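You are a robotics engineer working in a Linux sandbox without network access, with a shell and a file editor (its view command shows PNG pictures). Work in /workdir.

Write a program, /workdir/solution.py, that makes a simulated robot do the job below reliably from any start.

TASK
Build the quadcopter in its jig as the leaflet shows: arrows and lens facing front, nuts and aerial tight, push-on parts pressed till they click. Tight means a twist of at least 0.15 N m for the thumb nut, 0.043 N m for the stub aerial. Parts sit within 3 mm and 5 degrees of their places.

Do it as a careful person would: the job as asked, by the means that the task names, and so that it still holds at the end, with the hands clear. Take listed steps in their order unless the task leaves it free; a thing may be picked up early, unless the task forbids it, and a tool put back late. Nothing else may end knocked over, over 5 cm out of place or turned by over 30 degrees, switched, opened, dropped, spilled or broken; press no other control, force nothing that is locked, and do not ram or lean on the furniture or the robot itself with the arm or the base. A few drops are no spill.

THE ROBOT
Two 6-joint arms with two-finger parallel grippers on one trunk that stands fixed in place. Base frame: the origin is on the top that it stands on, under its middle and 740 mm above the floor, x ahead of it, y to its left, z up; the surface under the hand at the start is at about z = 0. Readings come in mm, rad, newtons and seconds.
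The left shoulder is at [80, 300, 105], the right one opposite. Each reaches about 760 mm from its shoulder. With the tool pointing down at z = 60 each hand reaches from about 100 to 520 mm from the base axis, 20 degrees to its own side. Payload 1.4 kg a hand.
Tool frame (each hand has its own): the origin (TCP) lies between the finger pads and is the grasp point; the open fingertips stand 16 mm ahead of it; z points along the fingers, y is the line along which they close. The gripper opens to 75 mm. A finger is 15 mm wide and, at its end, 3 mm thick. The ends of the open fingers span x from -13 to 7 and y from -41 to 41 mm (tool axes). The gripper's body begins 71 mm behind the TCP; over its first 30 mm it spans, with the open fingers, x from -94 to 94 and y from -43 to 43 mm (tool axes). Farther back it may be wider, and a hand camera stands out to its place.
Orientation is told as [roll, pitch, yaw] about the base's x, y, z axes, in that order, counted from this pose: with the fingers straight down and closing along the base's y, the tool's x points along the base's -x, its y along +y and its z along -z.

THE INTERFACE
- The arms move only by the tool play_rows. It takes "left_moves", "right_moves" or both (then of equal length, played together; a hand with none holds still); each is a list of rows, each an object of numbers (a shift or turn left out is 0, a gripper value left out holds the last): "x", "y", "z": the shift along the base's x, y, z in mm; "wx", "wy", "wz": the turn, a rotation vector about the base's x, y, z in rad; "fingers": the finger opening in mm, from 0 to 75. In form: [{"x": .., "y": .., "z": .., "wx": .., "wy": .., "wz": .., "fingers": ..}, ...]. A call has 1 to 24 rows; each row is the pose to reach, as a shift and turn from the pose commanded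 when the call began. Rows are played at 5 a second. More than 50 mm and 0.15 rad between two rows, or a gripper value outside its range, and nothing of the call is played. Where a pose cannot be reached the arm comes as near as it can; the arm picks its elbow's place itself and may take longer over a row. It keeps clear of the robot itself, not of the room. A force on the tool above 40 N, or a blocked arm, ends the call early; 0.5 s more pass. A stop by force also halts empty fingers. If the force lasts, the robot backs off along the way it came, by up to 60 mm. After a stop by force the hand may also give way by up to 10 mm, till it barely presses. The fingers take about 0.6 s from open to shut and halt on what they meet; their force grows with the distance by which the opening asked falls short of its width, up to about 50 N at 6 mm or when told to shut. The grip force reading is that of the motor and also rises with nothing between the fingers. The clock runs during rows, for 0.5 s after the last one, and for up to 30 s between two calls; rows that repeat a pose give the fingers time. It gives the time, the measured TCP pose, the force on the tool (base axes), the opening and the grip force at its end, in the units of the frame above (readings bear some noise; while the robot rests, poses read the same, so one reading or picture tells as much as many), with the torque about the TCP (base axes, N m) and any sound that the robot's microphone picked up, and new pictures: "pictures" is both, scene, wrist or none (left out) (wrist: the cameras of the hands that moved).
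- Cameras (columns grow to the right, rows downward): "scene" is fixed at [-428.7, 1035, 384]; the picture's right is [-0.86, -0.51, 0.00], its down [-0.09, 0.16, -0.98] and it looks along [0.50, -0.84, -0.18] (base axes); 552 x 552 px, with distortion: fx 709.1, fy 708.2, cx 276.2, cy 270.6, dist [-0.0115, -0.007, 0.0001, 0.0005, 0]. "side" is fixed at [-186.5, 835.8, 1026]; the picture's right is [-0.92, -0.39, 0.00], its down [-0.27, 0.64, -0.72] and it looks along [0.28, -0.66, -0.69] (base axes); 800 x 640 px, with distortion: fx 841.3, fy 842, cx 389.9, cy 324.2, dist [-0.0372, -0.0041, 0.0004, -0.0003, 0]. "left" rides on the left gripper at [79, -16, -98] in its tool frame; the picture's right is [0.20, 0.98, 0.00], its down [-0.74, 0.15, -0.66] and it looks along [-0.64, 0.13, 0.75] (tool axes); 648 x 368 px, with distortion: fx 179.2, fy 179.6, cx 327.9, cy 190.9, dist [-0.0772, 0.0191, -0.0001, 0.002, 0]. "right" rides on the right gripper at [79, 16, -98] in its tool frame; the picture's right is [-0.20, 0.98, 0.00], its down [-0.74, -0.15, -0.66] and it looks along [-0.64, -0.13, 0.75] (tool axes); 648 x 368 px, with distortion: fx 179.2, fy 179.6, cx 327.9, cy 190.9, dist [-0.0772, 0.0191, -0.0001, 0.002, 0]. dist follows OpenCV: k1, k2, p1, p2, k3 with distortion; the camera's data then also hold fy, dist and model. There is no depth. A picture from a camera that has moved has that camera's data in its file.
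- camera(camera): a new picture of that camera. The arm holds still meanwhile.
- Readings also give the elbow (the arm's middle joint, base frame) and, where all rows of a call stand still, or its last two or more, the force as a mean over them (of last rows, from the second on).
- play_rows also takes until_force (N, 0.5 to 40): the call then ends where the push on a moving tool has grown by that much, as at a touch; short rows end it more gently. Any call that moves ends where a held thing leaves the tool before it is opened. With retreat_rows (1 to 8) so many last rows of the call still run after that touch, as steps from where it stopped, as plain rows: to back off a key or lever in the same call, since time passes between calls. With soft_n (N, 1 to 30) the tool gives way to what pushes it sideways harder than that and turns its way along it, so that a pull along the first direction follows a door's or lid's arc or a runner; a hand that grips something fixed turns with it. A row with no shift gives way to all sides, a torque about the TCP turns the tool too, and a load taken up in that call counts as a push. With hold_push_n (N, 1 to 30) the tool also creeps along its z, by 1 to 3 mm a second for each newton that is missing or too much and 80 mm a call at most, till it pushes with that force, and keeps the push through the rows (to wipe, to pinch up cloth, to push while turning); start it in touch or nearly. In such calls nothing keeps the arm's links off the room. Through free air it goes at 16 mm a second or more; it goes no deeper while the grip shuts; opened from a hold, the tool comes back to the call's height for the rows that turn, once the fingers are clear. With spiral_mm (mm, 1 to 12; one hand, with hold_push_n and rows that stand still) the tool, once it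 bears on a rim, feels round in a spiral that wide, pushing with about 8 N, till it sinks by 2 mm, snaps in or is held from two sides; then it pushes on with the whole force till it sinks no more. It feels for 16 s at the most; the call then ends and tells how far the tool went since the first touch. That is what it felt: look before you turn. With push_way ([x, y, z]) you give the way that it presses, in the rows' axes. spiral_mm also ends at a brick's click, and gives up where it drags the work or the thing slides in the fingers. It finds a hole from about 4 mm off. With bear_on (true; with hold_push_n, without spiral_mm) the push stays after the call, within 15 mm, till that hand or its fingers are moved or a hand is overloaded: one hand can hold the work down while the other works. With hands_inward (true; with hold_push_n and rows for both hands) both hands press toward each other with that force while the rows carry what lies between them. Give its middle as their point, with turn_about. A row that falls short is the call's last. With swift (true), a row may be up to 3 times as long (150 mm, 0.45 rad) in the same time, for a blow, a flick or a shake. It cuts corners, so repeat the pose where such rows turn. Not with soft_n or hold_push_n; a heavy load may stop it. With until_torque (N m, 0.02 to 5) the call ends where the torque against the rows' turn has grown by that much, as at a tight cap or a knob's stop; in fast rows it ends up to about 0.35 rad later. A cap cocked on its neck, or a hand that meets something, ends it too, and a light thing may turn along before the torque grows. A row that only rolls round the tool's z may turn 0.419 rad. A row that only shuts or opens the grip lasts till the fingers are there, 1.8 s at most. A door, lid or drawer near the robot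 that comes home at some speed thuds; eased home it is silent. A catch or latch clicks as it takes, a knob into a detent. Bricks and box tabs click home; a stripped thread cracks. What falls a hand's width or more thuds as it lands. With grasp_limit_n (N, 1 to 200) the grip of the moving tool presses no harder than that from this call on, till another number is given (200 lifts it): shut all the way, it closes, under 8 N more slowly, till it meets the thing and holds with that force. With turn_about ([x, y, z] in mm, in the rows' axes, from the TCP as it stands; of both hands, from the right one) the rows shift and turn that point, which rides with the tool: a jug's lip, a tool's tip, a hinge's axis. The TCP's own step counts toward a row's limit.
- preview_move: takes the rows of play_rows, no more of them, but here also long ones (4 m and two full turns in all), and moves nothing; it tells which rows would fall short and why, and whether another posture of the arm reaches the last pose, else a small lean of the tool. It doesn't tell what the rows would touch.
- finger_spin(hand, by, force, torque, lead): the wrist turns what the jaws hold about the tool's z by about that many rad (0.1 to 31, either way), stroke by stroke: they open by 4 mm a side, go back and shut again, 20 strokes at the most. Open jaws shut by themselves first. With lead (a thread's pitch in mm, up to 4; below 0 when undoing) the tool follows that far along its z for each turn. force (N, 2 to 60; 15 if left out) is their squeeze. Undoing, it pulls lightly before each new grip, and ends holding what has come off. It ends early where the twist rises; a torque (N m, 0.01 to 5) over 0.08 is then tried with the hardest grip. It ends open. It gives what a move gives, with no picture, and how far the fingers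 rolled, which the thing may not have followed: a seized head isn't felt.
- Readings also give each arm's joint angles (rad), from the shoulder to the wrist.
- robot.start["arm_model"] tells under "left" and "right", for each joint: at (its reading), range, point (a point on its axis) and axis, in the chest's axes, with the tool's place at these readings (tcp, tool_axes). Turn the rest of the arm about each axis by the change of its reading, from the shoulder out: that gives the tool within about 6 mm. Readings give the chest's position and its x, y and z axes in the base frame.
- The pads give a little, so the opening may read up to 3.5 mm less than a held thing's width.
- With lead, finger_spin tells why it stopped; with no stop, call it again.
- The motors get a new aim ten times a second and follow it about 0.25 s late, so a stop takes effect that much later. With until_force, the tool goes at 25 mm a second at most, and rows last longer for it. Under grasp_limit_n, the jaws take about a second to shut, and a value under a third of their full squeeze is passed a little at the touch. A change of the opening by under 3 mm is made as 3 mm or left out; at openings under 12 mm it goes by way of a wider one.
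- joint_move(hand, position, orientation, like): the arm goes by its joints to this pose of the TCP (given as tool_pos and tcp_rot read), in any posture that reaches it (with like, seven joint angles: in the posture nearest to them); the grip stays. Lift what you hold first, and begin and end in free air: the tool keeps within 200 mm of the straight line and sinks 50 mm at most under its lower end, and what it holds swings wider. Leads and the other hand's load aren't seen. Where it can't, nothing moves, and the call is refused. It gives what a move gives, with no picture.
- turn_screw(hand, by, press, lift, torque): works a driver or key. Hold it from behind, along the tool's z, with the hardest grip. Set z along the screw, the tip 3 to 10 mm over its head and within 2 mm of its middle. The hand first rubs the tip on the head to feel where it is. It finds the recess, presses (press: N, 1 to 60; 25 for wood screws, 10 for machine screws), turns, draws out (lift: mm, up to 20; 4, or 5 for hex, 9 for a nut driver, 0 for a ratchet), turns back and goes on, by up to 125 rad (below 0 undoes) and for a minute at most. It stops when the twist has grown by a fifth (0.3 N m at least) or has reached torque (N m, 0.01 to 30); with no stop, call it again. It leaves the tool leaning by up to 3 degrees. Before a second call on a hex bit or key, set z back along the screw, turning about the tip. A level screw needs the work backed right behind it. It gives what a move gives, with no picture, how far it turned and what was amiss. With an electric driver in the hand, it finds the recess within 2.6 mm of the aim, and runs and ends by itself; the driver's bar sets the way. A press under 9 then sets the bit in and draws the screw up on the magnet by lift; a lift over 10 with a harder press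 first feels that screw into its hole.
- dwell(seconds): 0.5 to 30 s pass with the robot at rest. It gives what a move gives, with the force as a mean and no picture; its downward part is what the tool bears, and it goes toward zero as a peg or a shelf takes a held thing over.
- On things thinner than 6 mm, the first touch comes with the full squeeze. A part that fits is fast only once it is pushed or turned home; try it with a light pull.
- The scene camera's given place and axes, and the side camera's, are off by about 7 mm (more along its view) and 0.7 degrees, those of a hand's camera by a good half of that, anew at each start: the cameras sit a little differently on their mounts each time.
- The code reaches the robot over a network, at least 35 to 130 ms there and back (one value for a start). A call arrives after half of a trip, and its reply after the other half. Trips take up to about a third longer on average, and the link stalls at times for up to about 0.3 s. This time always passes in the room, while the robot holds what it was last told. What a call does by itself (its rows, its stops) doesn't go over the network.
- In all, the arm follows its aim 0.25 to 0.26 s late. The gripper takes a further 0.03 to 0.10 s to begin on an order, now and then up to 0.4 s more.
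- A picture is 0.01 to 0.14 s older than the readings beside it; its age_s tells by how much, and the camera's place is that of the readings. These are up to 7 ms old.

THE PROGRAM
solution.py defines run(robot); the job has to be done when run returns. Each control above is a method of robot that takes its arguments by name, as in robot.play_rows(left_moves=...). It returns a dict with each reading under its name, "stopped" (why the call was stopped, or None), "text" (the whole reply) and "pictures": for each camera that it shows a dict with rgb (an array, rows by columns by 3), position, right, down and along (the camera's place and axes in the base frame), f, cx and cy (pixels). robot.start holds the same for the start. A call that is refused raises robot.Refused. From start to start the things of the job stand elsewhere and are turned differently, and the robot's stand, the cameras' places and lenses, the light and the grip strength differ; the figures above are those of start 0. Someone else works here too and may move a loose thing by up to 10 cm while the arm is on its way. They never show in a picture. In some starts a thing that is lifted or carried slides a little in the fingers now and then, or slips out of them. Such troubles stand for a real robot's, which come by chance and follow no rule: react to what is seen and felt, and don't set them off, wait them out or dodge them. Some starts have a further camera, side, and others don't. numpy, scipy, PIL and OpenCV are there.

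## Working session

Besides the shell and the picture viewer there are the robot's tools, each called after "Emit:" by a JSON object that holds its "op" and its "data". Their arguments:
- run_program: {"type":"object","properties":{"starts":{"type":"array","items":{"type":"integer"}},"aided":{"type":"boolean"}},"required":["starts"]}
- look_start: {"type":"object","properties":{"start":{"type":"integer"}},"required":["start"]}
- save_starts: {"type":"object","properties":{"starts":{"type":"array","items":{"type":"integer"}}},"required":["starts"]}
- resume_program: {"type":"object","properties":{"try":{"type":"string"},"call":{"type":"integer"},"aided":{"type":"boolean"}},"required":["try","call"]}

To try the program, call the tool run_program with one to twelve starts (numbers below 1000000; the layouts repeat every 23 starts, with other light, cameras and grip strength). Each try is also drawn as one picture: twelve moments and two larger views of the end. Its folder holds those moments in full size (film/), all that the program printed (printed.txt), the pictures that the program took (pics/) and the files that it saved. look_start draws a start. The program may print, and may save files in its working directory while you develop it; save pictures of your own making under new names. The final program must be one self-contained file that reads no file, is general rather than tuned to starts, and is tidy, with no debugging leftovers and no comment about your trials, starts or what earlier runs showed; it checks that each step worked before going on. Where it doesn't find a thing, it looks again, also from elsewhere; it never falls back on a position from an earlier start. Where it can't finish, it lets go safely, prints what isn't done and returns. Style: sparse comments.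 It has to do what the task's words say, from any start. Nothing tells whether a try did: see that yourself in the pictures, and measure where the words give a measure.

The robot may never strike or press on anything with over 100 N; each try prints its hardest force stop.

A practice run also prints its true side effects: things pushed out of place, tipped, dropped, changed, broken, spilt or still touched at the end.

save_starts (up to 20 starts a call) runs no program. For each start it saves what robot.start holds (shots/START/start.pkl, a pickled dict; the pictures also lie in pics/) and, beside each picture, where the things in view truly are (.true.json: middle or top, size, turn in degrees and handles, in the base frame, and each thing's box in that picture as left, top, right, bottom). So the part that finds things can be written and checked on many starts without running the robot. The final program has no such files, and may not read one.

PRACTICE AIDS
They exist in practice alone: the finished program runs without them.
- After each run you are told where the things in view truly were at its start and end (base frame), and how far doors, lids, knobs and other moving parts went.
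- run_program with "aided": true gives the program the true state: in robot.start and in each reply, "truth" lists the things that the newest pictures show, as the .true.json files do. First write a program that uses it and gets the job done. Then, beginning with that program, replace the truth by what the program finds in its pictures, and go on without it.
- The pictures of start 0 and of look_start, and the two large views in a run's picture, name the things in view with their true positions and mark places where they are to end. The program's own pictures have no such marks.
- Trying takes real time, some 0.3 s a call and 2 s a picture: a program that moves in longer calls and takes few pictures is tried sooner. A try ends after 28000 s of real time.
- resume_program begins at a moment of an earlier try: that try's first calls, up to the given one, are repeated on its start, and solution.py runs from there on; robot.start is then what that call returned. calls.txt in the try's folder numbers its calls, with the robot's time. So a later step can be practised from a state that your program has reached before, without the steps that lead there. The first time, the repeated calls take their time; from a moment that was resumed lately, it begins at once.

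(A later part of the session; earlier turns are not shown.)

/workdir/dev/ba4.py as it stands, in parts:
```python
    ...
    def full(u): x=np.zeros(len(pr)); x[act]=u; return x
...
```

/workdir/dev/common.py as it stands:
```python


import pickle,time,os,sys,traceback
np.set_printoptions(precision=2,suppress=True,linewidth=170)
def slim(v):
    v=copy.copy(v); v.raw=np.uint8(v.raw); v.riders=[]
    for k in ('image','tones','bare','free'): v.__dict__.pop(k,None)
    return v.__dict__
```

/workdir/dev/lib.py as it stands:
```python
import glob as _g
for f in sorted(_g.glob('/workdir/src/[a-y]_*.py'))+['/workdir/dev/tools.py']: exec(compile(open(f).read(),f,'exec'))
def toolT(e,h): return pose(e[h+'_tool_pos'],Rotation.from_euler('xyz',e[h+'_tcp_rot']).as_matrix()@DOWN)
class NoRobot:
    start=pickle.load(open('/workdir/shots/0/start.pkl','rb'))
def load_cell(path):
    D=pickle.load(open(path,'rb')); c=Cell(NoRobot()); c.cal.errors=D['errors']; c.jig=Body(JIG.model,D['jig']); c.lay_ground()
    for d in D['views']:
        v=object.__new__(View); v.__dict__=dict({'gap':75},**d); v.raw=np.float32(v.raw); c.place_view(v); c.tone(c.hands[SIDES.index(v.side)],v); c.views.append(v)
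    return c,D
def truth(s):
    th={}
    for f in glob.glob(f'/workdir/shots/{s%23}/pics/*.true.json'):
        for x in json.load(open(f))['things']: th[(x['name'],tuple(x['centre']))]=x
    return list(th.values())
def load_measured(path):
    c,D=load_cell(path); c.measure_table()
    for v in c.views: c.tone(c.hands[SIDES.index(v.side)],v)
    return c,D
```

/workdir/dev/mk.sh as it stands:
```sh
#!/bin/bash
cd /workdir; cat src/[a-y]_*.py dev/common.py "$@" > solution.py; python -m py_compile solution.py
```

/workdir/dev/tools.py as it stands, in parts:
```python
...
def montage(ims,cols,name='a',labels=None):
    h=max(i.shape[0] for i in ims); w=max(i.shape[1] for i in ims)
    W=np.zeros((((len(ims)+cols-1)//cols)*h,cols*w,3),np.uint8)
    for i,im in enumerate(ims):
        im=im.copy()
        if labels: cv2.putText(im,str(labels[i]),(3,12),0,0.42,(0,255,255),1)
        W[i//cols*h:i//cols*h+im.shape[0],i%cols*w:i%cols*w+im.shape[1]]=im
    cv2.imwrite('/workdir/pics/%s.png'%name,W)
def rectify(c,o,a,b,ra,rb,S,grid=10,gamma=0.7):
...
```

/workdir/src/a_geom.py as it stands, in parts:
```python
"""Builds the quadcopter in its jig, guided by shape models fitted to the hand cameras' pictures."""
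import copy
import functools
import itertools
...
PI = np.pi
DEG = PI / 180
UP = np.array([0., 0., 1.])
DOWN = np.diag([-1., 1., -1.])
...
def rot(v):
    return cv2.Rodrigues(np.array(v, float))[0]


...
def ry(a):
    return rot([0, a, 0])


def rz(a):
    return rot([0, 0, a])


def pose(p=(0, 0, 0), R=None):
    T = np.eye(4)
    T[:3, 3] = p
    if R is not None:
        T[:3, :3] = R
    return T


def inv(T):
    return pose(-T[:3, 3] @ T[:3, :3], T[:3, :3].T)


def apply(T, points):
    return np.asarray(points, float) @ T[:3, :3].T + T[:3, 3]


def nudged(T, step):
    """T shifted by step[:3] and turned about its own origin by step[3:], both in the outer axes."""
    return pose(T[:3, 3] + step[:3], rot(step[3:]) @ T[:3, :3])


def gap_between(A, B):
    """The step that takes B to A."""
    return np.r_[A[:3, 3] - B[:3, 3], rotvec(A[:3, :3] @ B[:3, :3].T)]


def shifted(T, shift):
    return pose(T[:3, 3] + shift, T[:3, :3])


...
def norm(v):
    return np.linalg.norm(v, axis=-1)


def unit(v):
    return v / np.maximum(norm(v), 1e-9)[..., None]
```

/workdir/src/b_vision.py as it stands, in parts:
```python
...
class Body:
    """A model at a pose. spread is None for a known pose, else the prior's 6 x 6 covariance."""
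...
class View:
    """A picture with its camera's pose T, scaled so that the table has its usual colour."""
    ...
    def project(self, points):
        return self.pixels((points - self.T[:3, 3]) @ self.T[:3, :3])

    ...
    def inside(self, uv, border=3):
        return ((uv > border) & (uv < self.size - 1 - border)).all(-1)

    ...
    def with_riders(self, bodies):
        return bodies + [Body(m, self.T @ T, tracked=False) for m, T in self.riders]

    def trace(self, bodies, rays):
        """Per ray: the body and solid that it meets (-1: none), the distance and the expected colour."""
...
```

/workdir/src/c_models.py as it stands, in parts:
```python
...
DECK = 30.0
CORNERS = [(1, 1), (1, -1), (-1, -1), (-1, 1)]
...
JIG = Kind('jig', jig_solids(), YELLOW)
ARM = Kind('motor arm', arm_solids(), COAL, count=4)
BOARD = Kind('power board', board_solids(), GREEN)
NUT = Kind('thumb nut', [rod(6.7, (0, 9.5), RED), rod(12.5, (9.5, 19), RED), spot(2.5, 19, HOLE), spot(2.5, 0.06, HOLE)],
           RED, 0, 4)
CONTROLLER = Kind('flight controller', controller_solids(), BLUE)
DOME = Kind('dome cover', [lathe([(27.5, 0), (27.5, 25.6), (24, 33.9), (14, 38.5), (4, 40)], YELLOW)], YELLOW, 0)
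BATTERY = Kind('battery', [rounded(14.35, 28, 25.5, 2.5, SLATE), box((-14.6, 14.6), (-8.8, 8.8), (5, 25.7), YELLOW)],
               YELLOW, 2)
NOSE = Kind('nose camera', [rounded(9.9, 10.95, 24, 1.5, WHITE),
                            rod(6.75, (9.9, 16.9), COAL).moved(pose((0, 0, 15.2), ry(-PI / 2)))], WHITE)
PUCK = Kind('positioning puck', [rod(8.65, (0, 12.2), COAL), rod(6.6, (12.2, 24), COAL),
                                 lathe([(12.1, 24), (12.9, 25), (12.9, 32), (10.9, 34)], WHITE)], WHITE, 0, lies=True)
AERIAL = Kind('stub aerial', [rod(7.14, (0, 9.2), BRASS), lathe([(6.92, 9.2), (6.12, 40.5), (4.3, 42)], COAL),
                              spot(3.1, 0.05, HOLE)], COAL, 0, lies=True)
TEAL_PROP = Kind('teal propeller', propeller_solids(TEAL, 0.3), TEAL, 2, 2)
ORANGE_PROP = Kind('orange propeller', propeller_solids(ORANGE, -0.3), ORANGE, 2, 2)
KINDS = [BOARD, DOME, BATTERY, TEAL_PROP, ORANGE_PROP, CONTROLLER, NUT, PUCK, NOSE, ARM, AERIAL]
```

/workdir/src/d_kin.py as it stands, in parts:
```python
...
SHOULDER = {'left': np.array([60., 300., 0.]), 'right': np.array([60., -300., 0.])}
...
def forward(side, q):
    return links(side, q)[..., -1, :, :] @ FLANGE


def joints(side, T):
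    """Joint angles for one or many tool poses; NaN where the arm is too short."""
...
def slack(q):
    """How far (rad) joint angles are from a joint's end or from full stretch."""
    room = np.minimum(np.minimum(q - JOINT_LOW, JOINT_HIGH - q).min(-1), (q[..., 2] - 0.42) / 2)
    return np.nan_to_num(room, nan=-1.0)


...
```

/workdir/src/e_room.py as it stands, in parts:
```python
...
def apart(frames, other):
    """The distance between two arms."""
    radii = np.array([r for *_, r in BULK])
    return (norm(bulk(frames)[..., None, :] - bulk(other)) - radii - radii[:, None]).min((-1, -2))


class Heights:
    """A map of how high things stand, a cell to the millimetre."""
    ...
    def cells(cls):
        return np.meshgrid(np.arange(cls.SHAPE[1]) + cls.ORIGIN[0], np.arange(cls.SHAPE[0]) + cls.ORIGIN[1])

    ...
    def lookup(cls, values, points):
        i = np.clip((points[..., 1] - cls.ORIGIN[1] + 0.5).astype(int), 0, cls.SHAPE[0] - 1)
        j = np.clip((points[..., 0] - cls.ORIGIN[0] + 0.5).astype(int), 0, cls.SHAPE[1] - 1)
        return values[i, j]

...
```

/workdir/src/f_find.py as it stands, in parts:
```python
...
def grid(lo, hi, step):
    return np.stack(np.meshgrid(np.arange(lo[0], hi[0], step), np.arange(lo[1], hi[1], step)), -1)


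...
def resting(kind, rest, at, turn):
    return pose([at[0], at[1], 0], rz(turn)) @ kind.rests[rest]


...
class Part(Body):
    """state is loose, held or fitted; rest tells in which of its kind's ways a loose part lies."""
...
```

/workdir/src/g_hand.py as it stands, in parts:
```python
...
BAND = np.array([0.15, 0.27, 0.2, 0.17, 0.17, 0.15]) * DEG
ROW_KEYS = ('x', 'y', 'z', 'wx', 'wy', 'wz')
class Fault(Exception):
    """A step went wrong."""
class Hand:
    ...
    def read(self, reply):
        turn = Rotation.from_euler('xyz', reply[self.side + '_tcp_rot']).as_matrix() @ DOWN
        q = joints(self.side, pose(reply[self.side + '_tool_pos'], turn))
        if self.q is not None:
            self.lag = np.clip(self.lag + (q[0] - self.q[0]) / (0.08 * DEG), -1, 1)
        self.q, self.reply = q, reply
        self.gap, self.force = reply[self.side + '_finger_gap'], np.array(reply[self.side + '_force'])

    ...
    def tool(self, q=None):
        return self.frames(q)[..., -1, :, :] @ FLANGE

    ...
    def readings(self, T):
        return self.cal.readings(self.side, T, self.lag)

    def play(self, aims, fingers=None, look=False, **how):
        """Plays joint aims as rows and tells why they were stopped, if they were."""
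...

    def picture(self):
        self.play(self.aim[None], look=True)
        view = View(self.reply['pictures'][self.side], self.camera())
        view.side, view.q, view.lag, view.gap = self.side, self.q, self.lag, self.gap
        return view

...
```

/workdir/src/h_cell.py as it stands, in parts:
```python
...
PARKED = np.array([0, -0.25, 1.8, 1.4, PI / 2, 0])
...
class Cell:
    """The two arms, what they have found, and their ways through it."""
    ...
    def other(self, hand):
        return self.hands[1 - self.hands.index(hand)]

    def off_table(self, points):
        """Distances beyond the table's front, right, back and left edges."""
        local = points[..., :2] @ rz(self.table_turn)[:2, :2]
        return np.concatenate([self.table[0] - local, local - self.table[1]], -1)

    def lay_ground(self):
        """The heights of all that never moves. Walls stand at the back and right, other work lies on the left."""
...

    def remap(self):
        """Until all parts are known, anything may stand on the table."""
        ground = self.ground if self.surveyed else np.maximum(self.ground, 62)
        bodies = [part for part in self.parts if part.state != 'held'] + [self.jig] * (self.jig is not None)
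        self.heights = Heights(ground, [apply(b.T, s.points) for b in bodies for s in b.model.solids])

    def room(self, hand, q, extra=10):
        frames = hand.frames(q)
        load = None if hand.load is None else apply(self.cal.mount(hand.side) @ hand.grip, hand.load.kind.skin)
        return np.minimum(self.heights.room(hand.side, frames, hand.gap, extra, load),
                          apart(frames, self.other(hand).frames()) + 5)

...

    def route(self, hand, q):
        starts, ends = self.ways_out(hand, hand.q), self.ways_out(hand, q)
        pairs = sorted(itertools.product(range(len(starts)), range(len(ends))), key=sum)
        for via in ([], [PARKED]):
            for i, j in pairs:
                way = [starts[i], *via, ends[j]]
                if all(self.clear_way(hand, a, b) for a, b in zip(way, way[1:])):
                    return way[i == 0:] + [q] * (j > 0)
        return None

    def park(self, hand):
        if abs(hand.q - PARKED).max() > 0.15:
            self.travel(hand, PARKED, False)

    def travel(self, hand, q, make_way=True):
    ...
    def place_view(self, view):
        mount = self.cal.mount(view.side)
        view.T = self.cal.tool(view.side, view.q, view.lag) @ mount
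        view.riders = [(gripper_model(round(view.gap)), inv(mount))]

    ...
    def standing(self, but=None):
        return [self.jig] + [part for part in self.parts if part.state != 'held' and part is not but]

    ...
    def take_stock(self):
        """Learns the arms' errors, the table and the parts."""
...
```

```bash
cd /workdir && cat > src/i_plan.py <<'EOF'


# ---------------------------------------------------------------- planning grasps

Hold = collections.namedtuple('Hold', 'point axis width depth floor for_fitting', defaults=[True])
Leg = collections.namedtuple('Leg', 'cost hand hold grasp source target rest last')
ALONG_X, ALONG_Y = (1, 0, 0), (0, 1, 0)
HOLDS = {ARM: [Hold((-62, 0, 4.2), ALONG_Y, 16.2, 4, 0.3), Hold((0, 0, 15), ALONG_Y, 23.4, 8, 5, False)],
         BOARD: [Hold((0, 0, 10.5), axis, 27, 7, 4) for axis in (ALONG_X, ALONG_Y)],
         NUT: [Hold((0, 0, 14.3), ALONG_Y, 25, 7, 5)],
         CONTROLLER: [Hold((0, 0, 6.5), axis, 32, 6, 1.2) for axis in (ALONG_X, ALONG_Y)],
         DOME: [Hold((0, 0, 20), ALONG_Y, 55, 10, 8)],
         BATTERY: [Hold((0, 0, 18), ALONG_X, 29, 7, 10), Hold((0, 0, 18), ALONG_Y, 56, 7, 10)],
         NOSE: [Hold((0, 0, 15), ALONG_Y, 21.9, 7, 7.5)],
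         PUCK: [Hold((0, 0, 28.5), ALONG_Y, 25.8, 7, 10)],
         AERIAL: [Hold((0, 0, 32), ALONG_Y, 12.7, 9, 10)],
         TEAL_PROP: [Hold((0, 0, 10), ALONG_Y, 12, 6, 4)]}
HOLDS[ORANGE_PROP] = HOLDS[TEAL_PROP]
HOVER, FINGER_END, WIDER_TO_TAKE, WIDER_TO_LEAVE, REGRASP_COST = 32, 15.8, 14, 8, 4


@functools.cache
def grasps(kind, rest, hold):
    """Tool poses in the part's frame by which it can be taken from the table."""
    T, found = kind.rests[rest], []
    point, axis = apply(T, hold.point), T[:3, :3] @ hold.axis
    tilts = np.arange(-36, 37, 9) if rest == 0 else np.r_[-52:-25:4, -14, 0, 14, 28:53:4]
    for y, tilt in itertools.product((axis, -axis) if abs(axis[2]) < 0.2 else (), tilts * DEG):
        z = unit(y * y[2] - UP)
        R = np.c_[np.cross(y, z), y, z] @ ry(tilt)
        depth = min(hold.depth, (point[2] - (hold.floor if rest == 0 else 0.7) - 6.2 * abs(np.sin(tilt))) / np.cos(tilt))
        if depth > 1:
            found.append(inv(T) @ pose(point + (depth - FINGER_END) * R[:, 2], R))
    return np.array(found).reshape(-1, 4, 4)


def twins(kind, T):
    """The poses in which a part looks as it does at T."""
    n = kind.fold or (24 if abs(T[2, 2]) > 0.9 else 1)
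    return np.array([T @ pose(R=rz(2 * PI * k / n)) for k in range(n)])


class Planner:
    """Finds the cheapest way to bring a part to its goal, if need be by putting it down and taking it anew."""

    def __init__(self, cell, part):
        self.cell, self.part = cell, part
        self.heights = cell.heights_without(part)

    def costs(self, hand, poses, grasp, gap, lean):
        """For each grasp (rows) and pose of the part: how awkward it is to hold it there."""
        tools = poses @ grasp[:, None]
        q = hand.readings(tools)
        ease = np.minimum(slack(q), slack(hand.readings(pose(HOVER * UP) @ tools)))
        cost, good = np.full(ease.shape, np.inf), ease > 0.035
        if good.any():
            frames = hand.frames(q[good])
            tight, roomy = (self.heights.room(hand.side, frames, min(gap, 75), extra) > -0.2 for extra in (0, 4))
            tight &= apart(frames, self.cell.other(hand).frames(PARKED)) > 8
            cost[good] = np.where(tight, 0.06 / ease[good] + 1.5 * ~roomy + lean * (1 + tools[good][:, 2, 2]), np.inf)
        return cost

    def stations(self):
        """Free places on the table, spread over where the arms work best."""
        spots = np.c_[grid((130, -400), (420, 401), 10).reshape(-1, 2), np.zeros(29 * 81)]
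        x, y = Heights.cells()
        bare = (self.heights.map < 2) & (self.cell.off_table(np.stack([x, y], -1)).max(-1) < 0)
        free = Heights.lookup(cv2.distanceTransform(np.uint8(bare), cv2.DIST_L2, 3), spots) - self.part.kind.radius
        chosen = []
        for wish in (170, 0), (200, 70), (200, -70), (150, 0), (320, 210), (320, -210), (260, 0):
            merit = np.where(free > 14, np.minimum(free, 45) - 0.4 * norm(spots[:, :2] - wish), -np.inf)
            if np.isfinite(merit.max()):
                chosen.append(spots[merit.argmax()])
                free = np.where(norm(spots - chosen[-1]) < 35, 0, free)
        kind, rest = self.part.kind, self.part.rest
        rests = {0, rest} | {k for k, T in enumerate(kind.rests) if self.part.T[2, 2] < -0.5 and abs(T[2, 2]) < 0.6}
        return [(r, twins(kind, resting(kind, r, at, turn))) for r in rests for at in chosen
                for turn in np.arange(0, 2 * PI, PI / 6)[:12 // len(twins(kind, kind.rests[r])) or 1]]

    def search(self, goal, stations, fitting_cost):
        kind = self.part.kind
        states = [(self.part.rest, twins(kind, self.part.T))] + stations
        poses, owner = np.concatenate([s[1] for s in states]), np.repeat(range(len(states)), [len(s[1]) for s in states])
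        rest_of, ends, moves = np.array([s[0] for s in states])[owner], twins(kind, goal), []
        for hand, rest, hold in itertools.product(self.cell.hands, set(rest_of), HOLDS[kind]):
            grasp = grasps(kind, rest, hold)
            if len(grasp):
                there = self.costs(hand, poses, grasp, hold.width + WIDER_TO_TAKE, 8)
                fitting = self.costs(hand, ends, grasp, hold.width + WIDER_TO_LEAVE, 16) + fitting_cost(hand, ends @ grasp[:, None])
                moves.append((hand, hold, grasp, np.where(rest_of == rest, there, np.inf), np.where(owner > 0, there, np.inf),
                              fitting if hold.for_fitting else fitting + np.inf))
        to_go, best = np.full(len(states), np.inf), None
        for _ in range(4 if stations else 1):
            for hand, hold, grasp, take, leave, fitting in moves:
                onward = np.c_[fitting, leave + to_go[owner] + REGRASP_COST]
                total = take + onward.min(1)[:, None]
                np.minimum.at(to_go, owner, total.min(0))
                g, k = np.unravel_index(np.where(owner == 0, total, np.inf).argmin(), total.shape)
                if total[g, k] < (best.cost if best else np.inf):
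                    end = onward[g].argmin()
                    best = Leg(total[g, k], hand, hold, grasp[g], poses[k], np.r_[ends, poses][end],
                               np.r_[[0] * len(ends), rest_of][end], end < len(ends))
        return best

    def first_leg(self, goal, fitting_cost, direct=False):
        leg = self.search(goal, [], fitting_cost)
        return leg if direct or leg and leg.cost < REGRASP_COST + 1.5 else self.search(goal, self.stations(), fitting_cost)
EOF
python - <<'EOF'
s=open('/workdir/src/a_geom.py').read().replace('import copy\n','import collections\nimport copy\n'); open('/workdir/src/a_geom.py','w').write(s)
s=open('/workdir/src/h_cell.py').read()
a=s.index('    def remap(self):'); b=s.index('    def room(self')
s=s[:a]+'''    def heights_without(self, part):
        return Heights(self.ground, [apply(b.T, s.points) for b in self.standing(part) for s in b.model.solids])

    def remap(self):
        """Until the parts are known, anything may stand on the table."""
        self.heights = self.heights_without(None) if self.surveyed else Heights(np.maximum(self.ground, 62))

'''+s[b:]
open('/workdir/src/h_cell.py','w').write(s)
EOF
cat > src/j_goals.py <<'EOF'


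# ---------------------------------------------------------------- the leaflet

def seat(x, y, z, turn=0.0):
    return pose((x, y, DECK + z), rz(turn))


ARM_SEATS = [seat(80 * a, 80 * b, 0, np.arctan2(b, a)) for a, b in CORNERS]
STEPS = ([(ARM, T) for T in ARM_SEATS] + [(BOARD, seat(0, 0, 4.2))]
         + [(NUT, seat(34 * a, 34 * b, 6.7)) for a, b in CORNERS]
         + [(CONTROLLER, seat(0, 0, 17.4)), (DOME, seat(0, 0, 6.7)), (BATTERY, seat(69.1, 0, 0)), (NOSE, seat(-63, 0, 0)),
            (PUCK, seat(0, 60, 0)), (AERIAL, seat(0, -60, 6.4))]
         + [(ORANGE_PROP if a == b else TEAL_PROP, T @ pose(20.8 * UP)) for (a, b), T in zip(CORNERS, ARM_SEATS)])
EOF
cat >> dev/lib.py <<'EOF'
def load_layout(s):
    D=pickle.load(open(f'/workdir/dev/layout{s}.pkl','rb')); c=Cell(NoRobot()); c.cal.errors=D['errors']; c.jig=Body(JIG.model,D['jig'])
    c.table,c.table_turn,c.leaflet=D['table']; c.measured=c.surveyed=True
    K={k.name:k for k in KINDS}; c.parts=[Part(K[n],T,r) for n,r,T in D['parts']]
    for h in c.hands: h.q=h.aim=PARKED
    c.lay_ground(); return c
EOF
cat > /tmp/p.py <<'EOF'
exec(open('dev/lib.py').read())
def upright(hand,tools):
    return np.where(tools[...,2,2]<-0.999,0,np.inf)
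for s in map(int,sys.argv[1:]):
    c=load_layout(s); t0=time.time(); out=[]
    for kind,T in STEPS:
        goal=c.jig.T@T; fc=upright if kind in (NUT,AERIAL) else (lambda h,t:0)
        cand=[p for p in c.parts if p.kind is kind and p.state=='loose']
        if not cand: continue
        legs=[(Planner(c,p).first_leg(goal,fc,True),p) for p in cand]; leg,p=min(legs,key=lambda l:l[0].cost if l[0] else 99); txt=kind.name.split()[-1][:4]+':'
        for k in range(5):
            leg=Planner(c,p).first_leg(goal,fc)
            if leg is None: txt+='NONE%s'%p.T[:2,3].round(); break
            tl=lambda T:round(np.arccos(min(1,-(T@leg.grasp)[2,2]))/DEG)
            txt+=leg.hand.side[0]+('%d'%tl(leg.source) if tl(leg.source)==tl(leg.target) else '%d/%d'%(tl(leg.source),tl(leg.target)))+('b' if not leg.hold.for_fitting else ''); p.T,p.rest=leg.target,leg.rest
            if k==0: c0=leg.cost
            if leg.last: txt+='(%.0f)'%c0; break
        p.state='fitted'; p.T=goal; out.append(txt)
    print(s,'%.0fs'%(time.time()-t0),' '.join(out))
EOF
(python /tmp/p.py 0 1 2 3 > /tmp/o1 2>&1 & python /tmp/p.py 4 5 6 7 > /tmp/o2 2>&1; wait; cat /tmp/o1 /tmp/o2)
```

```text
0 15s arm:NONE[382. 228.] arm:NONE[122.   0.] arm:r9(1) arm:l0br0(5) boar:r0(0) nut:l0r0(5) nut:l0r0(5) nut:l0r0(5) nut:l0(0) cont:r18(2) cove:r0(0) batt:l36(5) came:r9(1) puck:r0l44/36(10) aeri:NONE[350. 341.] prop:r18(2) prop:r0(1) prop:r0(0) prop:NONE[ 272. -509.]
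1 12s arm:NONE[403. 210.] arm:NONE[156. 142.] arm:l0(0) arm:r9(1) boar:l9(1) nut:l0(0) nut:l0(0) nut:l0(0) nut:l0(0) cont:r0l0(5) cove:r36(6) batt:NONE[100. 394.] came:NONE[596. 364.] puck:r40l0(8) aeri:l0(1) prop:r0l0(5) prop:r18l18(7) prop:r36(6) prop:r27l0(6)
2 9s arm:NONE[350. 203.] arm:NONE[241. 359.] arm:l0(0) arm:l0(1) boar:l0(1) nut:l0(0) nut:l0(0) nut:l0(0) nut:l0(0) cont:l0(1) cove:r18(4) batt:l9(1) came:l0l9(5) puck:r0l44/36(10) aeri:l0(1) prop:r0l0(5) prop:l27(3) prop:r9(1) prop:NONE[ 661. -195.]
3 14s arm:NONE[160. 242.] arm:NONE[150. 382.] arm:l9(1) arm:NONE[69. 11.] boar:r0(0) nut:l0(0) nut:l0(0) nut:l0(0) nut:l0(0) cont:NONE[ 142. -352.] cove:r0(1) batt:l9(1) came:l9(2) puck:r0l40(10) aeri:NONE[394. 449.] prop:NONE[407. -93.] prop:r0(0) prop:r0(0) prop:NONE[  45. -135.]
4 11s arm:NONE[412. 166.] arm:NONE[574. 288.] arm:r0(0) arm:l0l0(5) boar:r9(1) nut:l0(1) nut:l0r0(5) nut:l0(1) nut:l0(0) cont:l9(1) cove:r9(1) batt:l9(1) puck:r0l44/36(10) aeri:l0r0(5) prop:r36(5) prop:r18(3) prop:r0(0) prop:NONE[ 278. -439.]
5 13s arm:NONE[422.  47.] arm:NONE[249.  31.] arm:l18(2) arm:l27(3) boar:r0(0) nut:l0(2) nut:l0r0(5) nut:l0r0(5) nut:l0(0) cont:r0(0) cove:r0(0) batt:r36(5) came:l9(1) puck:r0l44/36(10) aeri:NONE[250. 239.] prop:r18(2) prop:r9(1) prop:r0(0) prop:r0(0)
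6 19s arm:NONE[424. 170.] arm:NONE[253.  89.] arm:l27(3) arm:l27(3) boar:r0l9(5) nut:l0(1) nut:NONE[362. 273.] nut:l0(1) nut:l0(0) cont:r18(2) cove:r18(2) batt:l9l18(6) came:l9(1) puck:l44/36(6) aeri:NONE[269. 290.] prop:r0l9(6) prop:l27(3) prop:r0(1) prop:r0l0(5)
7 10s arm:NONE[222.  -9.] arm:NONE[447. 188.] arm:l0(0) arm:l0l0(5) boar:r9(1) nut:l0(0) nut:l0(1) nut:l0(0) nut:NONE[130. 315.] cont:r18(1) cove:r18(1) batt:l18(2) came:l27r9(7) puck:l44/36(6) aeri:NONE[260. 448.] prop:r36(5) prop:r18(2) prop:r18r0(6) prop:r18(3)
```

```bash
cd /workdir && cat > /tmp/a.py <<'EOF'
exec(open('dev/lib.py').read())
c,D=load_cell('runs/011_start2/log.pkl'); c.cal.errors=pickle.load(open('dev/layout2.pkl','rb'))['errors']
ims=[]
for P,side,ra,rb,S in (((0,0,60),None,(-110,110),(330,-10),1.1),((60,300,60),'left',(-110,110),(330,-10),1.1)):
    P=np.array(P,float); cand=[]
    for v in c.views:
        c.place_view(v); pts=np.array([P*[1,1,0],P*[1,1,0]+[0,0,150]])
        if v.inside(v.project(pts),5).all() and (apply(inv(v.T),pts)[:,2]>30).all() and (v.trace(v.with_riders([]),unit(pts-v.T[:3,3]))[0]<0).all(): cand.append(v)
    for v in sorted(cand,key=lambda v:norm(v.T[:3,3]-P))[:5]:
        d=unit((P-v.T[:3,3])*[1,1,0]); a=np.cross(d,UP); print(v.side,v.T[:3,3].round(),a,v.q[:2])
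        ims.append(rectify(v,P*[1,1,0],a,UP,ra,rb,S,grid=50,gamma=0.6))
montage(ims,5)
EOF
python /tmp/a.py
```

```text
left [353. 324. 190.] [-0.68  0.74  0.  ] [-0.06  0.25]
left [371. 385. 247.] [-0.27  0.96  0.  ] [0.71 0.12]
left [384.   9. 271.] [ 0.67  0.74 -0.  ] [-0.43  0.37]
```

```bash
cd /workdir && cat > /tmp/a.py <<'EOF'
exec(open('dev/lib.py').read())
ims=[]
for s in (2,):
  st=pickle.load(open(f'shots/{s}/start.pkl','rb'))
  for cam in ('scene','side'):
    if cam not in st['pictures']: continue
    v=View(st['pictures'][cam])
    for P in ((0,0,0),(60,300,0)):
        P=np.array(P,float); d=unit((P-v.T[:3,3])*[1,1,0]); a=np.cross(d,UP); print(cam,v.T[:3,3],a)
        ims.append(rectify(v,P,a,UP,(-100,100),(400,-50),1.3,grid=50,gamma=0.6))
montage(ims,4)
EOF
python /tmp/a.py
```

```text
scene [-75.7   7.9 638.4] [-0.1  -0.99  0.  ]
scene [-75.7   7.9 638.4] [ 0.91 -0.42  0.  ]
side [ 561.9  945.8 1096.4] [-0.86  0.51  0.  ]
side [ 561.9  945.8 1096.4] [-0.79  0.61  0.  ]
```

```bash
cd /workdir && sed -i 's/for s in (2,)/for s in (0,)/' /tmp/a.py && python /tmp/a.py
```

```text
scene [-428.7 1035.   384. ] [-0.92 -0.38  0.  ]
scene [-428.7 1035.   384. ] [-0.83 -0.55  0.  ]
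side [-186.5  835.8 1026. ] [-0.98 -0.22  0.  ]
side [-186.5  835.8 1026. ] [-0.91 -0.42  0.  ]
```

View /workdir/pics/a.png

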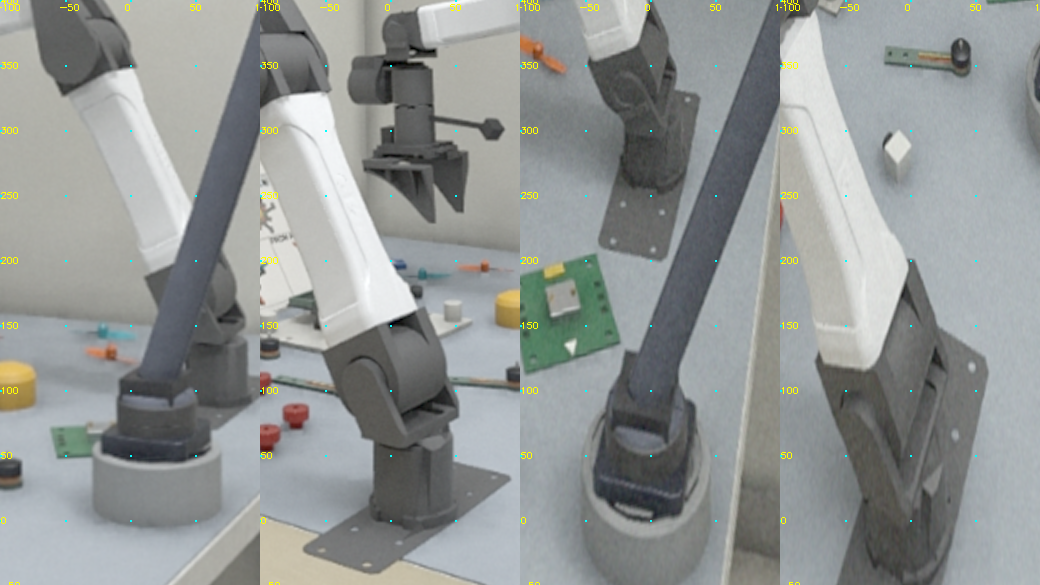

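```bash
cd /workdir && cat >> dev/common.py <<'EOF'
import types,io
SOL=types.ModuleType('sol'); sys.modules['sol']=SOL
for _n,_v in list(globals().items()):
    if isinstance(_v,type) and _v.__module__==__name__ or _n in ('Hold','Leg'): _v.__module__='sol'; setattr(SOL,_n,_v)
SHARED={k.name:k for k in KINDS+[JIG]}; SHARED.update({'m '+k.name:k.model for k in KINDS+[JIG]})
class Counted:
    def __init__(s,robot,n=0): s.robot,s.n,s.start,s.Refused=robot,n,robot.start,robot.Refused
    def __getattr__(s,name):
        def call(**k):
            r=getattr(s.robot,name)(**k); s.n+=1; s.last=r; return r
        return call
def save_state(c,robot,tag):
    class P(pickle.Pickler):
        def persistent_id(s,o):
            if o is robot: return 'robot'
            if isinstance(o,Heights) or o is c.ground or any(o is h.reply for h in c.hands): return 'none'
            if isinstance(o,(Kind,Model)):
                for n,v in SHARED.items():
                    if v is o: return n
    with open('ck_%d_%s.pkl'%(robot.n,tag),'wb') as f: P(f).dump(c)
def load_state(path,robot):
    class U(pickle.Unpickler):
        def persistent_load(s,n): return robot if n=='robot' else None if n=='none' else SHARED[n]
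    c=U(open(path,'rb')).load(); c.lay_ground()
    if robot:
        for h in c.hands: h.read(robot.start)
    return c
def resume(robot,folder,n):
    import glob
    robot=Counted(robot,n); return load_state(glob.glob('/workdir/runs/%s/ck_%d_*.pkl'%(folder,n))[0],robot),robot
EOF
python - <<'EOF'
s=open('/workdir/src/g_hand.py').read()
s=s.replace('''    def picture(self):''','''    def line(self, T, stride=10, **how):
        """Goes in a straight line to a true pose."""
        here = self.tool()
        step = gap_between(T, here)
        n = int(max(norm(step[:3]) / stride, norm(step[3:]) / 0.1)) + 1
        q = self.readings(np.array([nudged(here, step * k / n) for k in range(n + 1)]))
        if slack(q).min() < 0:
            raise Fault(f'the {self.side} arm cannot reach there')
        way, lead = q[-1] - q[0], self.aim - self.q
        lead = np.where(abs(way) > 0.07 * DEG, np.sign(way) * np.maximum(np.sign(way) * lead, 0.8 * BAND), lead)
        return self.play(q[1:] + np.clip(lead, -3 * BAND, 3 * BAND), **how)

    def settle(self, T, within=0.6, tries=5):
        """Takes out what friction has left between the tool and a pose."""
        for _ in range(tries):
            miss = gap_between(T, self.tool())
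            if norm(miss[:3]) < within and norm(miss[3:]) < within * DEG:
                break
            self.line(T)

    def picture(self):''')
open('/workdir/src/g_hand.py','w').write(s)
EOF
cat > dev/e4.py <<'EOF'
def run(robot):
    robot=Counted(robot); c=Cell(robot); c.take_stock(); print(len(c.parts),robot.n); save_state(c,robot,'stock')
    for h,spots in zip(c.hands,([(215,110),(400,290),(150,200)],[(230,-100),(380,-330),(330,-240)])):
        s=1 if h.side=='left' else -1
        for P,z in [(np.r_[p,0],0) for p in spots]+[(apply(c.jig.T,[-15,s*25,0]),30),(apply(c.jig.T,[-80,s*45,0]),8)]:
            try:
                T=pose(P+(z+15.8)*UP,rz(-s*0.0)@DOWN); h.play(h.aim[None],fingers=0); h.play(h.aim[None])
                c.travel(h,h.readings(shifted(T,25*UP))); h.settle(shifted(T,8*UP)); f0=h.force; out=[]
                for k in range(2):
                    st=h.line(shifted(T,-14*UP),stride=2,until_force=4); out+=[bool(st),(h.tool()[:3,3]-T[:3,3]).round(1),h.force-f0]
                    h.line(shifted(T,8*UP)); h.settle(shifted(T,8*UP))
                print(h.side,P[:2].round(),z,*out)
                h.line(shifted(T,30*UP))
            except Fault as e: print(e)
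    print(st)
    for h in c.hands: c.park(h); h.play(h.aim[None],fingers=45)
    rng=np.random.default_rng(0); Q=[]; h=c.hands[0]
    while len(Q)<260:
        r,a=rng.uniform(60,170),rng.uniform(-1.8,1.8); o=SHOULDER['left'] if len(Q)<180 else np.array([20,0,0])
        T=pose(o+[r*np.cos(a),r*np.sin(a),rng.uniform(17,30)],rot(rng.normal(size=3)*[.35,.35,0])@rz(rng.uniform(-PI,PI))@DOWN); q=joints('left',T)
        if slack(q)<0.03 or T[2,2]>-0.7: continue
        far=joints('left',shifted(T,unit((T[:3,3]-o)*[1,1,0])*110+30*UP))
        if slack(far)<0.02: continue
        qs=np.vstack([np.linspace(h.aim,far,9)[1:],np.linspace(far,q,17)[1:]]); st=forward('left',h.aim)
        try: r=robot.preview_move(left_moves=[dict(zip(ROW_KEYS,gap_between(X,st).tolist())) for X in forward('left',qs)]); Q.append((qs,r['text']))
        except robot.Refused as e: Q.append((qs,'refused '+str(e)))
    pickle.dump(Q,open('q.pkl','wb'))
EOF
dev/mk.sh dev/e4.py
```

```text
(no output)
```

Emit:
{"op": "run_program", "data": {"starts": [0]}}

```text
start 0: the program crashed; ended at 246 s after 133 calls; force stops 0; side effects: none; picture: runs/012_start0/film.png
truly, at the start (base frame, mm): motor arm middle [304.0, 113.0, 14.0], turned -177.0 degrees; motor arm middle [166.0, 13.0, 14.0], turned -161.0 degrees; motor arm middle [453.0, 48.0, 14.0], turned 169.0 degrees; motor arm middle [396.0, 188.0, 14.0], turned 98.0 degrees; power board middle [108.0, -134.0, 10.0], turned -150.0 degrees; small battery middle [489.0, 198.0, 13.0], turned 88.0 degrees; thumb nut middle [342.0, 157.0, 10.0], turned -91.0 degrees; thumb nut middle [250.0, 210.0, 10.0], turned -90.0 degrees; thumb nut middle [295.0, 269.0, 10.0], turned -129.0 degrees; thumb nut middle [238.0, 267.0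, 10.0], turned -121.0 degrees; flight controller middle [548.0, -389.0, 5.0], turned 136.0 degrees; dome cover middle [246.0, -215.0, 20.0], turned -71.0 degrees; nose camera middle [160.0, 114.0, 12.0], turned 71.0 degrees; stub aerial middle [364.0, 319.0, 7.0], turned -75.0 degrees; positioning puck middle [421.0, -238.0, 12.0], turned -117.0 degrees; teal propeller middle [472.0, -350.0, 9.0], turned -137.0 degrees
truly, at the end (base frame, mm): motor arm middle [304.0, 113.0, 14.0], turned -177.0 degrees; motor arm middle [166.0, 13.0, 14.0], turned -161.0 degrees; motor arm middle [453.0, 48.0, 14.0], turned 169.0 degrees; motor arm middle [396.0, 188.0, 14.0], turned 98.0 degrees; power board middle [108.0, -134.0, 10.0], turned -150.0 degrees; small battery middle [489.0, 198.0, 13.0], turned 88.0 degrees; thumb nut middle [342.0, 157.0, 10.0], turned -91.0 degrees; thumb nut middle [250.0, 210.0, 10.0], turned -90.0 degrees; thumb nut middle [295.0, 269.0, 10.0], turned -129.0 degrees; thumb nut middle [238.0, 267.0, 10.0], turned -121.0 degrees; flight controller middle [548.0, -389.0, 5.0], turned 136.0 degrees; dome cover middle [246.0, -215.0, 20.0], turned -71.0 degrees; nose camera middle [160.0, 114.0, 12.0], turned 71.0 degrees; stub aerial middle [428.0, 270.0, 7.0], turned -4.0 degrees; positioning puck middle [421.0, -238.0, 12.0], turned -117.0 degrees; teal propeller middle [472.0, -350.0, 9.0], turned -137.0 degrees
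19 71
left [215 110] 0 True [-1.   0.2  0.4] [-1.1  1.3 -0.3] True [-0.7  0.8  0.5] [-1.3  1.5 -0.4]
left [400 290] 0 True [-0.8  0.5  0.7] [1.3 0.1 2.6] True [-2.3 -0.3  0.7] [-0.2  0.1  0.8]
left [150 200] 0 True [0.6 0.5 1.4] [-0.6 -0.1 -0.7] True [-0.9  0.2  1.5] [1.6 0.3 1.1]
solution.py:792: RuntimeWarning: invalid value encountered in cast
  i = np.clip((points[..., 1] - cls.ORIGIN[1] + 0.5).astype(int), 0, cls.SHAPE[0] - 1)
solution.py:793: RuntimeWarning: invalid value encountered in cast
  j = np.clip((points[..., 0] - cls.ORIGIN[0] + 0.5).astype(int), 0, cls.SHAPE[1] - 1)
Traceback (most recent call last):
  File "solution.py", line 1558, in run
    c.travel(h,h.readings(shifted(T,25*UP))); h.settle(shifted(T,8*UP)); f0=h.force; out=[]
    ~~~~~~~~^^^^^^^^^^^^^^^^^^^^^^^^^^^^^^^^
  File "solution.py", line 1176, in travel
    way = self.route(hand, q)
  File "solution.py", line 1165, in route
    if all(self.clear_way(hand, a, b) for a, b in zip(way, way[1:])):
       ~~~^^^^^^^^^^^^^^^^^^^^^^^^^^^^^^^^^^^^^^^^^^^^^^^^^^^^^^^^^^
  File "solution.py", line 1165, in <genexpr>
    if all(self.clear_way(hand, a, b) for a, b in zip(way, way[1:])):
           ~~~~~~~~~~~~~~^^^^^^^^^^^^
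  File "solution.py", line 1148, in clear_way
    return self.room(hand, np.linspace(a, b, int(abs(b - a).max() / 0.025) + 3), extra).min() > least
                                             ~~~^^^^^^^^^^^^^^^^^^^^^^^^^^
ValueError: cannot convert float NaN to integer
```

```bash
cd /workdir && python - <<'EOF'
s=open('/workdir/src/h_cell.py').read()
s=s.replace('''    def route(self, hand, q):
''','''    def route(self, hand, q):
        if slack(q) < 0:
            return None
''')
open('/workdir/src/h_cell.py','w').write(s)
s=open('/workdir/dev/e4.py').read()
s=s.replace("robot=Counted(robot); c=Cell(robot); c.take_stock(); print(len(c.parts),robot.n); save_state(c,robot,'stock')","c,robot=resume(robot,'012_start0',71)")
s=s.replace("([(215,110),(400,290),(150,200)],","([],").replace("rz(-s*0.0)","rz(s*0.7)")
open('/workdir/dev/e4.py','w').write(s)
EOF
dev/mk.sh dev/e4.py; sed -n 69,73p runs/012_start0/calls.txt; ls runs/012_start0
```

```text
69 158.6 s play_rows
70 161.3 s play_rows
71 162.1 s play_rows
72 178.4 s play_rows
73 179.4 s play_rows
calls.txt
ck_71_stock.pkl
film
film.png
pics
printed.txt
solution.py
```

Emit:
{"op": "resume_program", "data": {"try": "012_start0", "call": 71}}

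```text
start 0: the program ran to its end; ended at 357 s after 407 calls; force stops 0; side effects: none; picture: runs/013_start0/film.png
truly, at the start (base frame, mm): motor arm middle [304.0, 113.0, 14.0], turned -177.0 degrees; motor arm middle [166.0, 13.0, 14.0], turned -161.0 degrees; motor arm middle [453.0, 48.0, 14.0], turned 169.0 degrees; motor arm middle [396.0, 188.0, 14.0], turned 98.0 degrees; power board middle [108.0, -134.0, 10.0], turned -150.0 degrees; small battery middle [489.0, 198.0, 13.0], turned 88.0 degrees; thumb nut middle [342.0, 157.0, 10.0], turned -91.0 degrees; thumb nut middle [250.0, 210.0, 10.0], turned -90.0 degrees; thumb nut middle [295.0, 269.0, 10.0], turned -129.0 degrees; thumb nut middle [238.0, 267.0, 10.0], turned -121.0 degrees; flight controller middle [548.0, -389.0, 5.0], turned 136.0 degrees; dome cover middle [246.0, -215.0, 20.0], turned -71.0 degrees; nose camera middle [160.0, 114.0, 12.0], turned 71.0 degrees; stub aerial middle [364.0, 319.0, 7.0], turned -75.0 degrees; positioning puck middle [421.0, -238.0, 12.0], turned -117.0 degrees; teal propeller middle [472.0, -350.0, 9.0], turned -137.0 degrees
truly, at the end (base frame, mm): motor arm middle [304.0, 113.0, 14.0], turned -177.0 degrees; motor arm middle [166.0, 13.0, 14.0], turned -161.0 degrees; motor arm middle [453.0, 48.0, 14.0], turned 169.0 degrees; motor arm middle [396.0, 188.0, 14.0], turned 98.0 degrees; power board middle [108.0, -134.0, 10.0], turned -150.0 degrees; small battery middle [489.0, 198.0, 13.0], turned 88.0 degrees; thumb nut middle [342.0, 157.0, 10.0], turned -91.0 degrees; thumb nut middle [250.0, 210.0, 10.0], turned -90.0 degrees; thumb nut middle [295.0, 269.0, 10.0], turned -129.0 degrees; thumb nut middle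 [238.0, 267.0, 10.0], turned -121.0 degrees; flight controller middle [548.0, -389.0, 5.0], turned 136.0 degrees; dome cover middle [246.0, -215.0, 20.0], turned -71.0 degrees; nose camera middle [160.0, 114.0, 12.0], turned 71.0 degrees; stub aerial middle [364.0, 319.0, 7.0], turned -75.0 degrees; positioning puck middle [421.0, -238.0, 12.0], turned -117.0 degrees; teal propeller middle [472.0, -350.0, 9.0], turned -137.0 degrees
left [363. -54.] 30 True [-0.2  0.3  6.8] [1.8 0.1 1.4] True [ 0.4 -1.   5.1] [ 1.7 -0.7  1. ]
left [298. -35.] 8 True [-0.7  0.8  0.2] [-2.   0.6  0. ] True [-0.1  0.5  1.5] [-1.4  1.5  0.2]
right [ 230 -100] 0 True [0.2 0.2 0.9] [0.  1.6 0.8] True [ 0.3 -0.   1.2] [-0.5 -0.4  0.8]
right [ 380 -330] 0 True [-0.8  0.8  1.4] [-0.6 -0.5 -0.1] True [-0.2  0.4  1.3] [-0.4  0.9  1.1]
right [ 330 -240] 0 True [-1.3 -0.1  1.1] [ 1.2  0.  -1.9] True [-1.6  0.1  0.9] [-0.3  0.8 -0.4]
right [ 364. -104.] 30 True [0.  0.1 5.5] [-2.1 -0.3  1.1] True [-0.9 -0.4  6.2] [-4.5 -2.   0. ]
right [ 299. -125.] 8 True [-0.4  0.4  1.3] [1.2 0.6 1.4] True [-0.4 -0.3  0.9] [-1.4  0.1  0.6]
stopped in row 5 (right hand): the force on the tool changed by as much as was asked; the commanded pose now lies on the row's line, as far along as the tool got
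```

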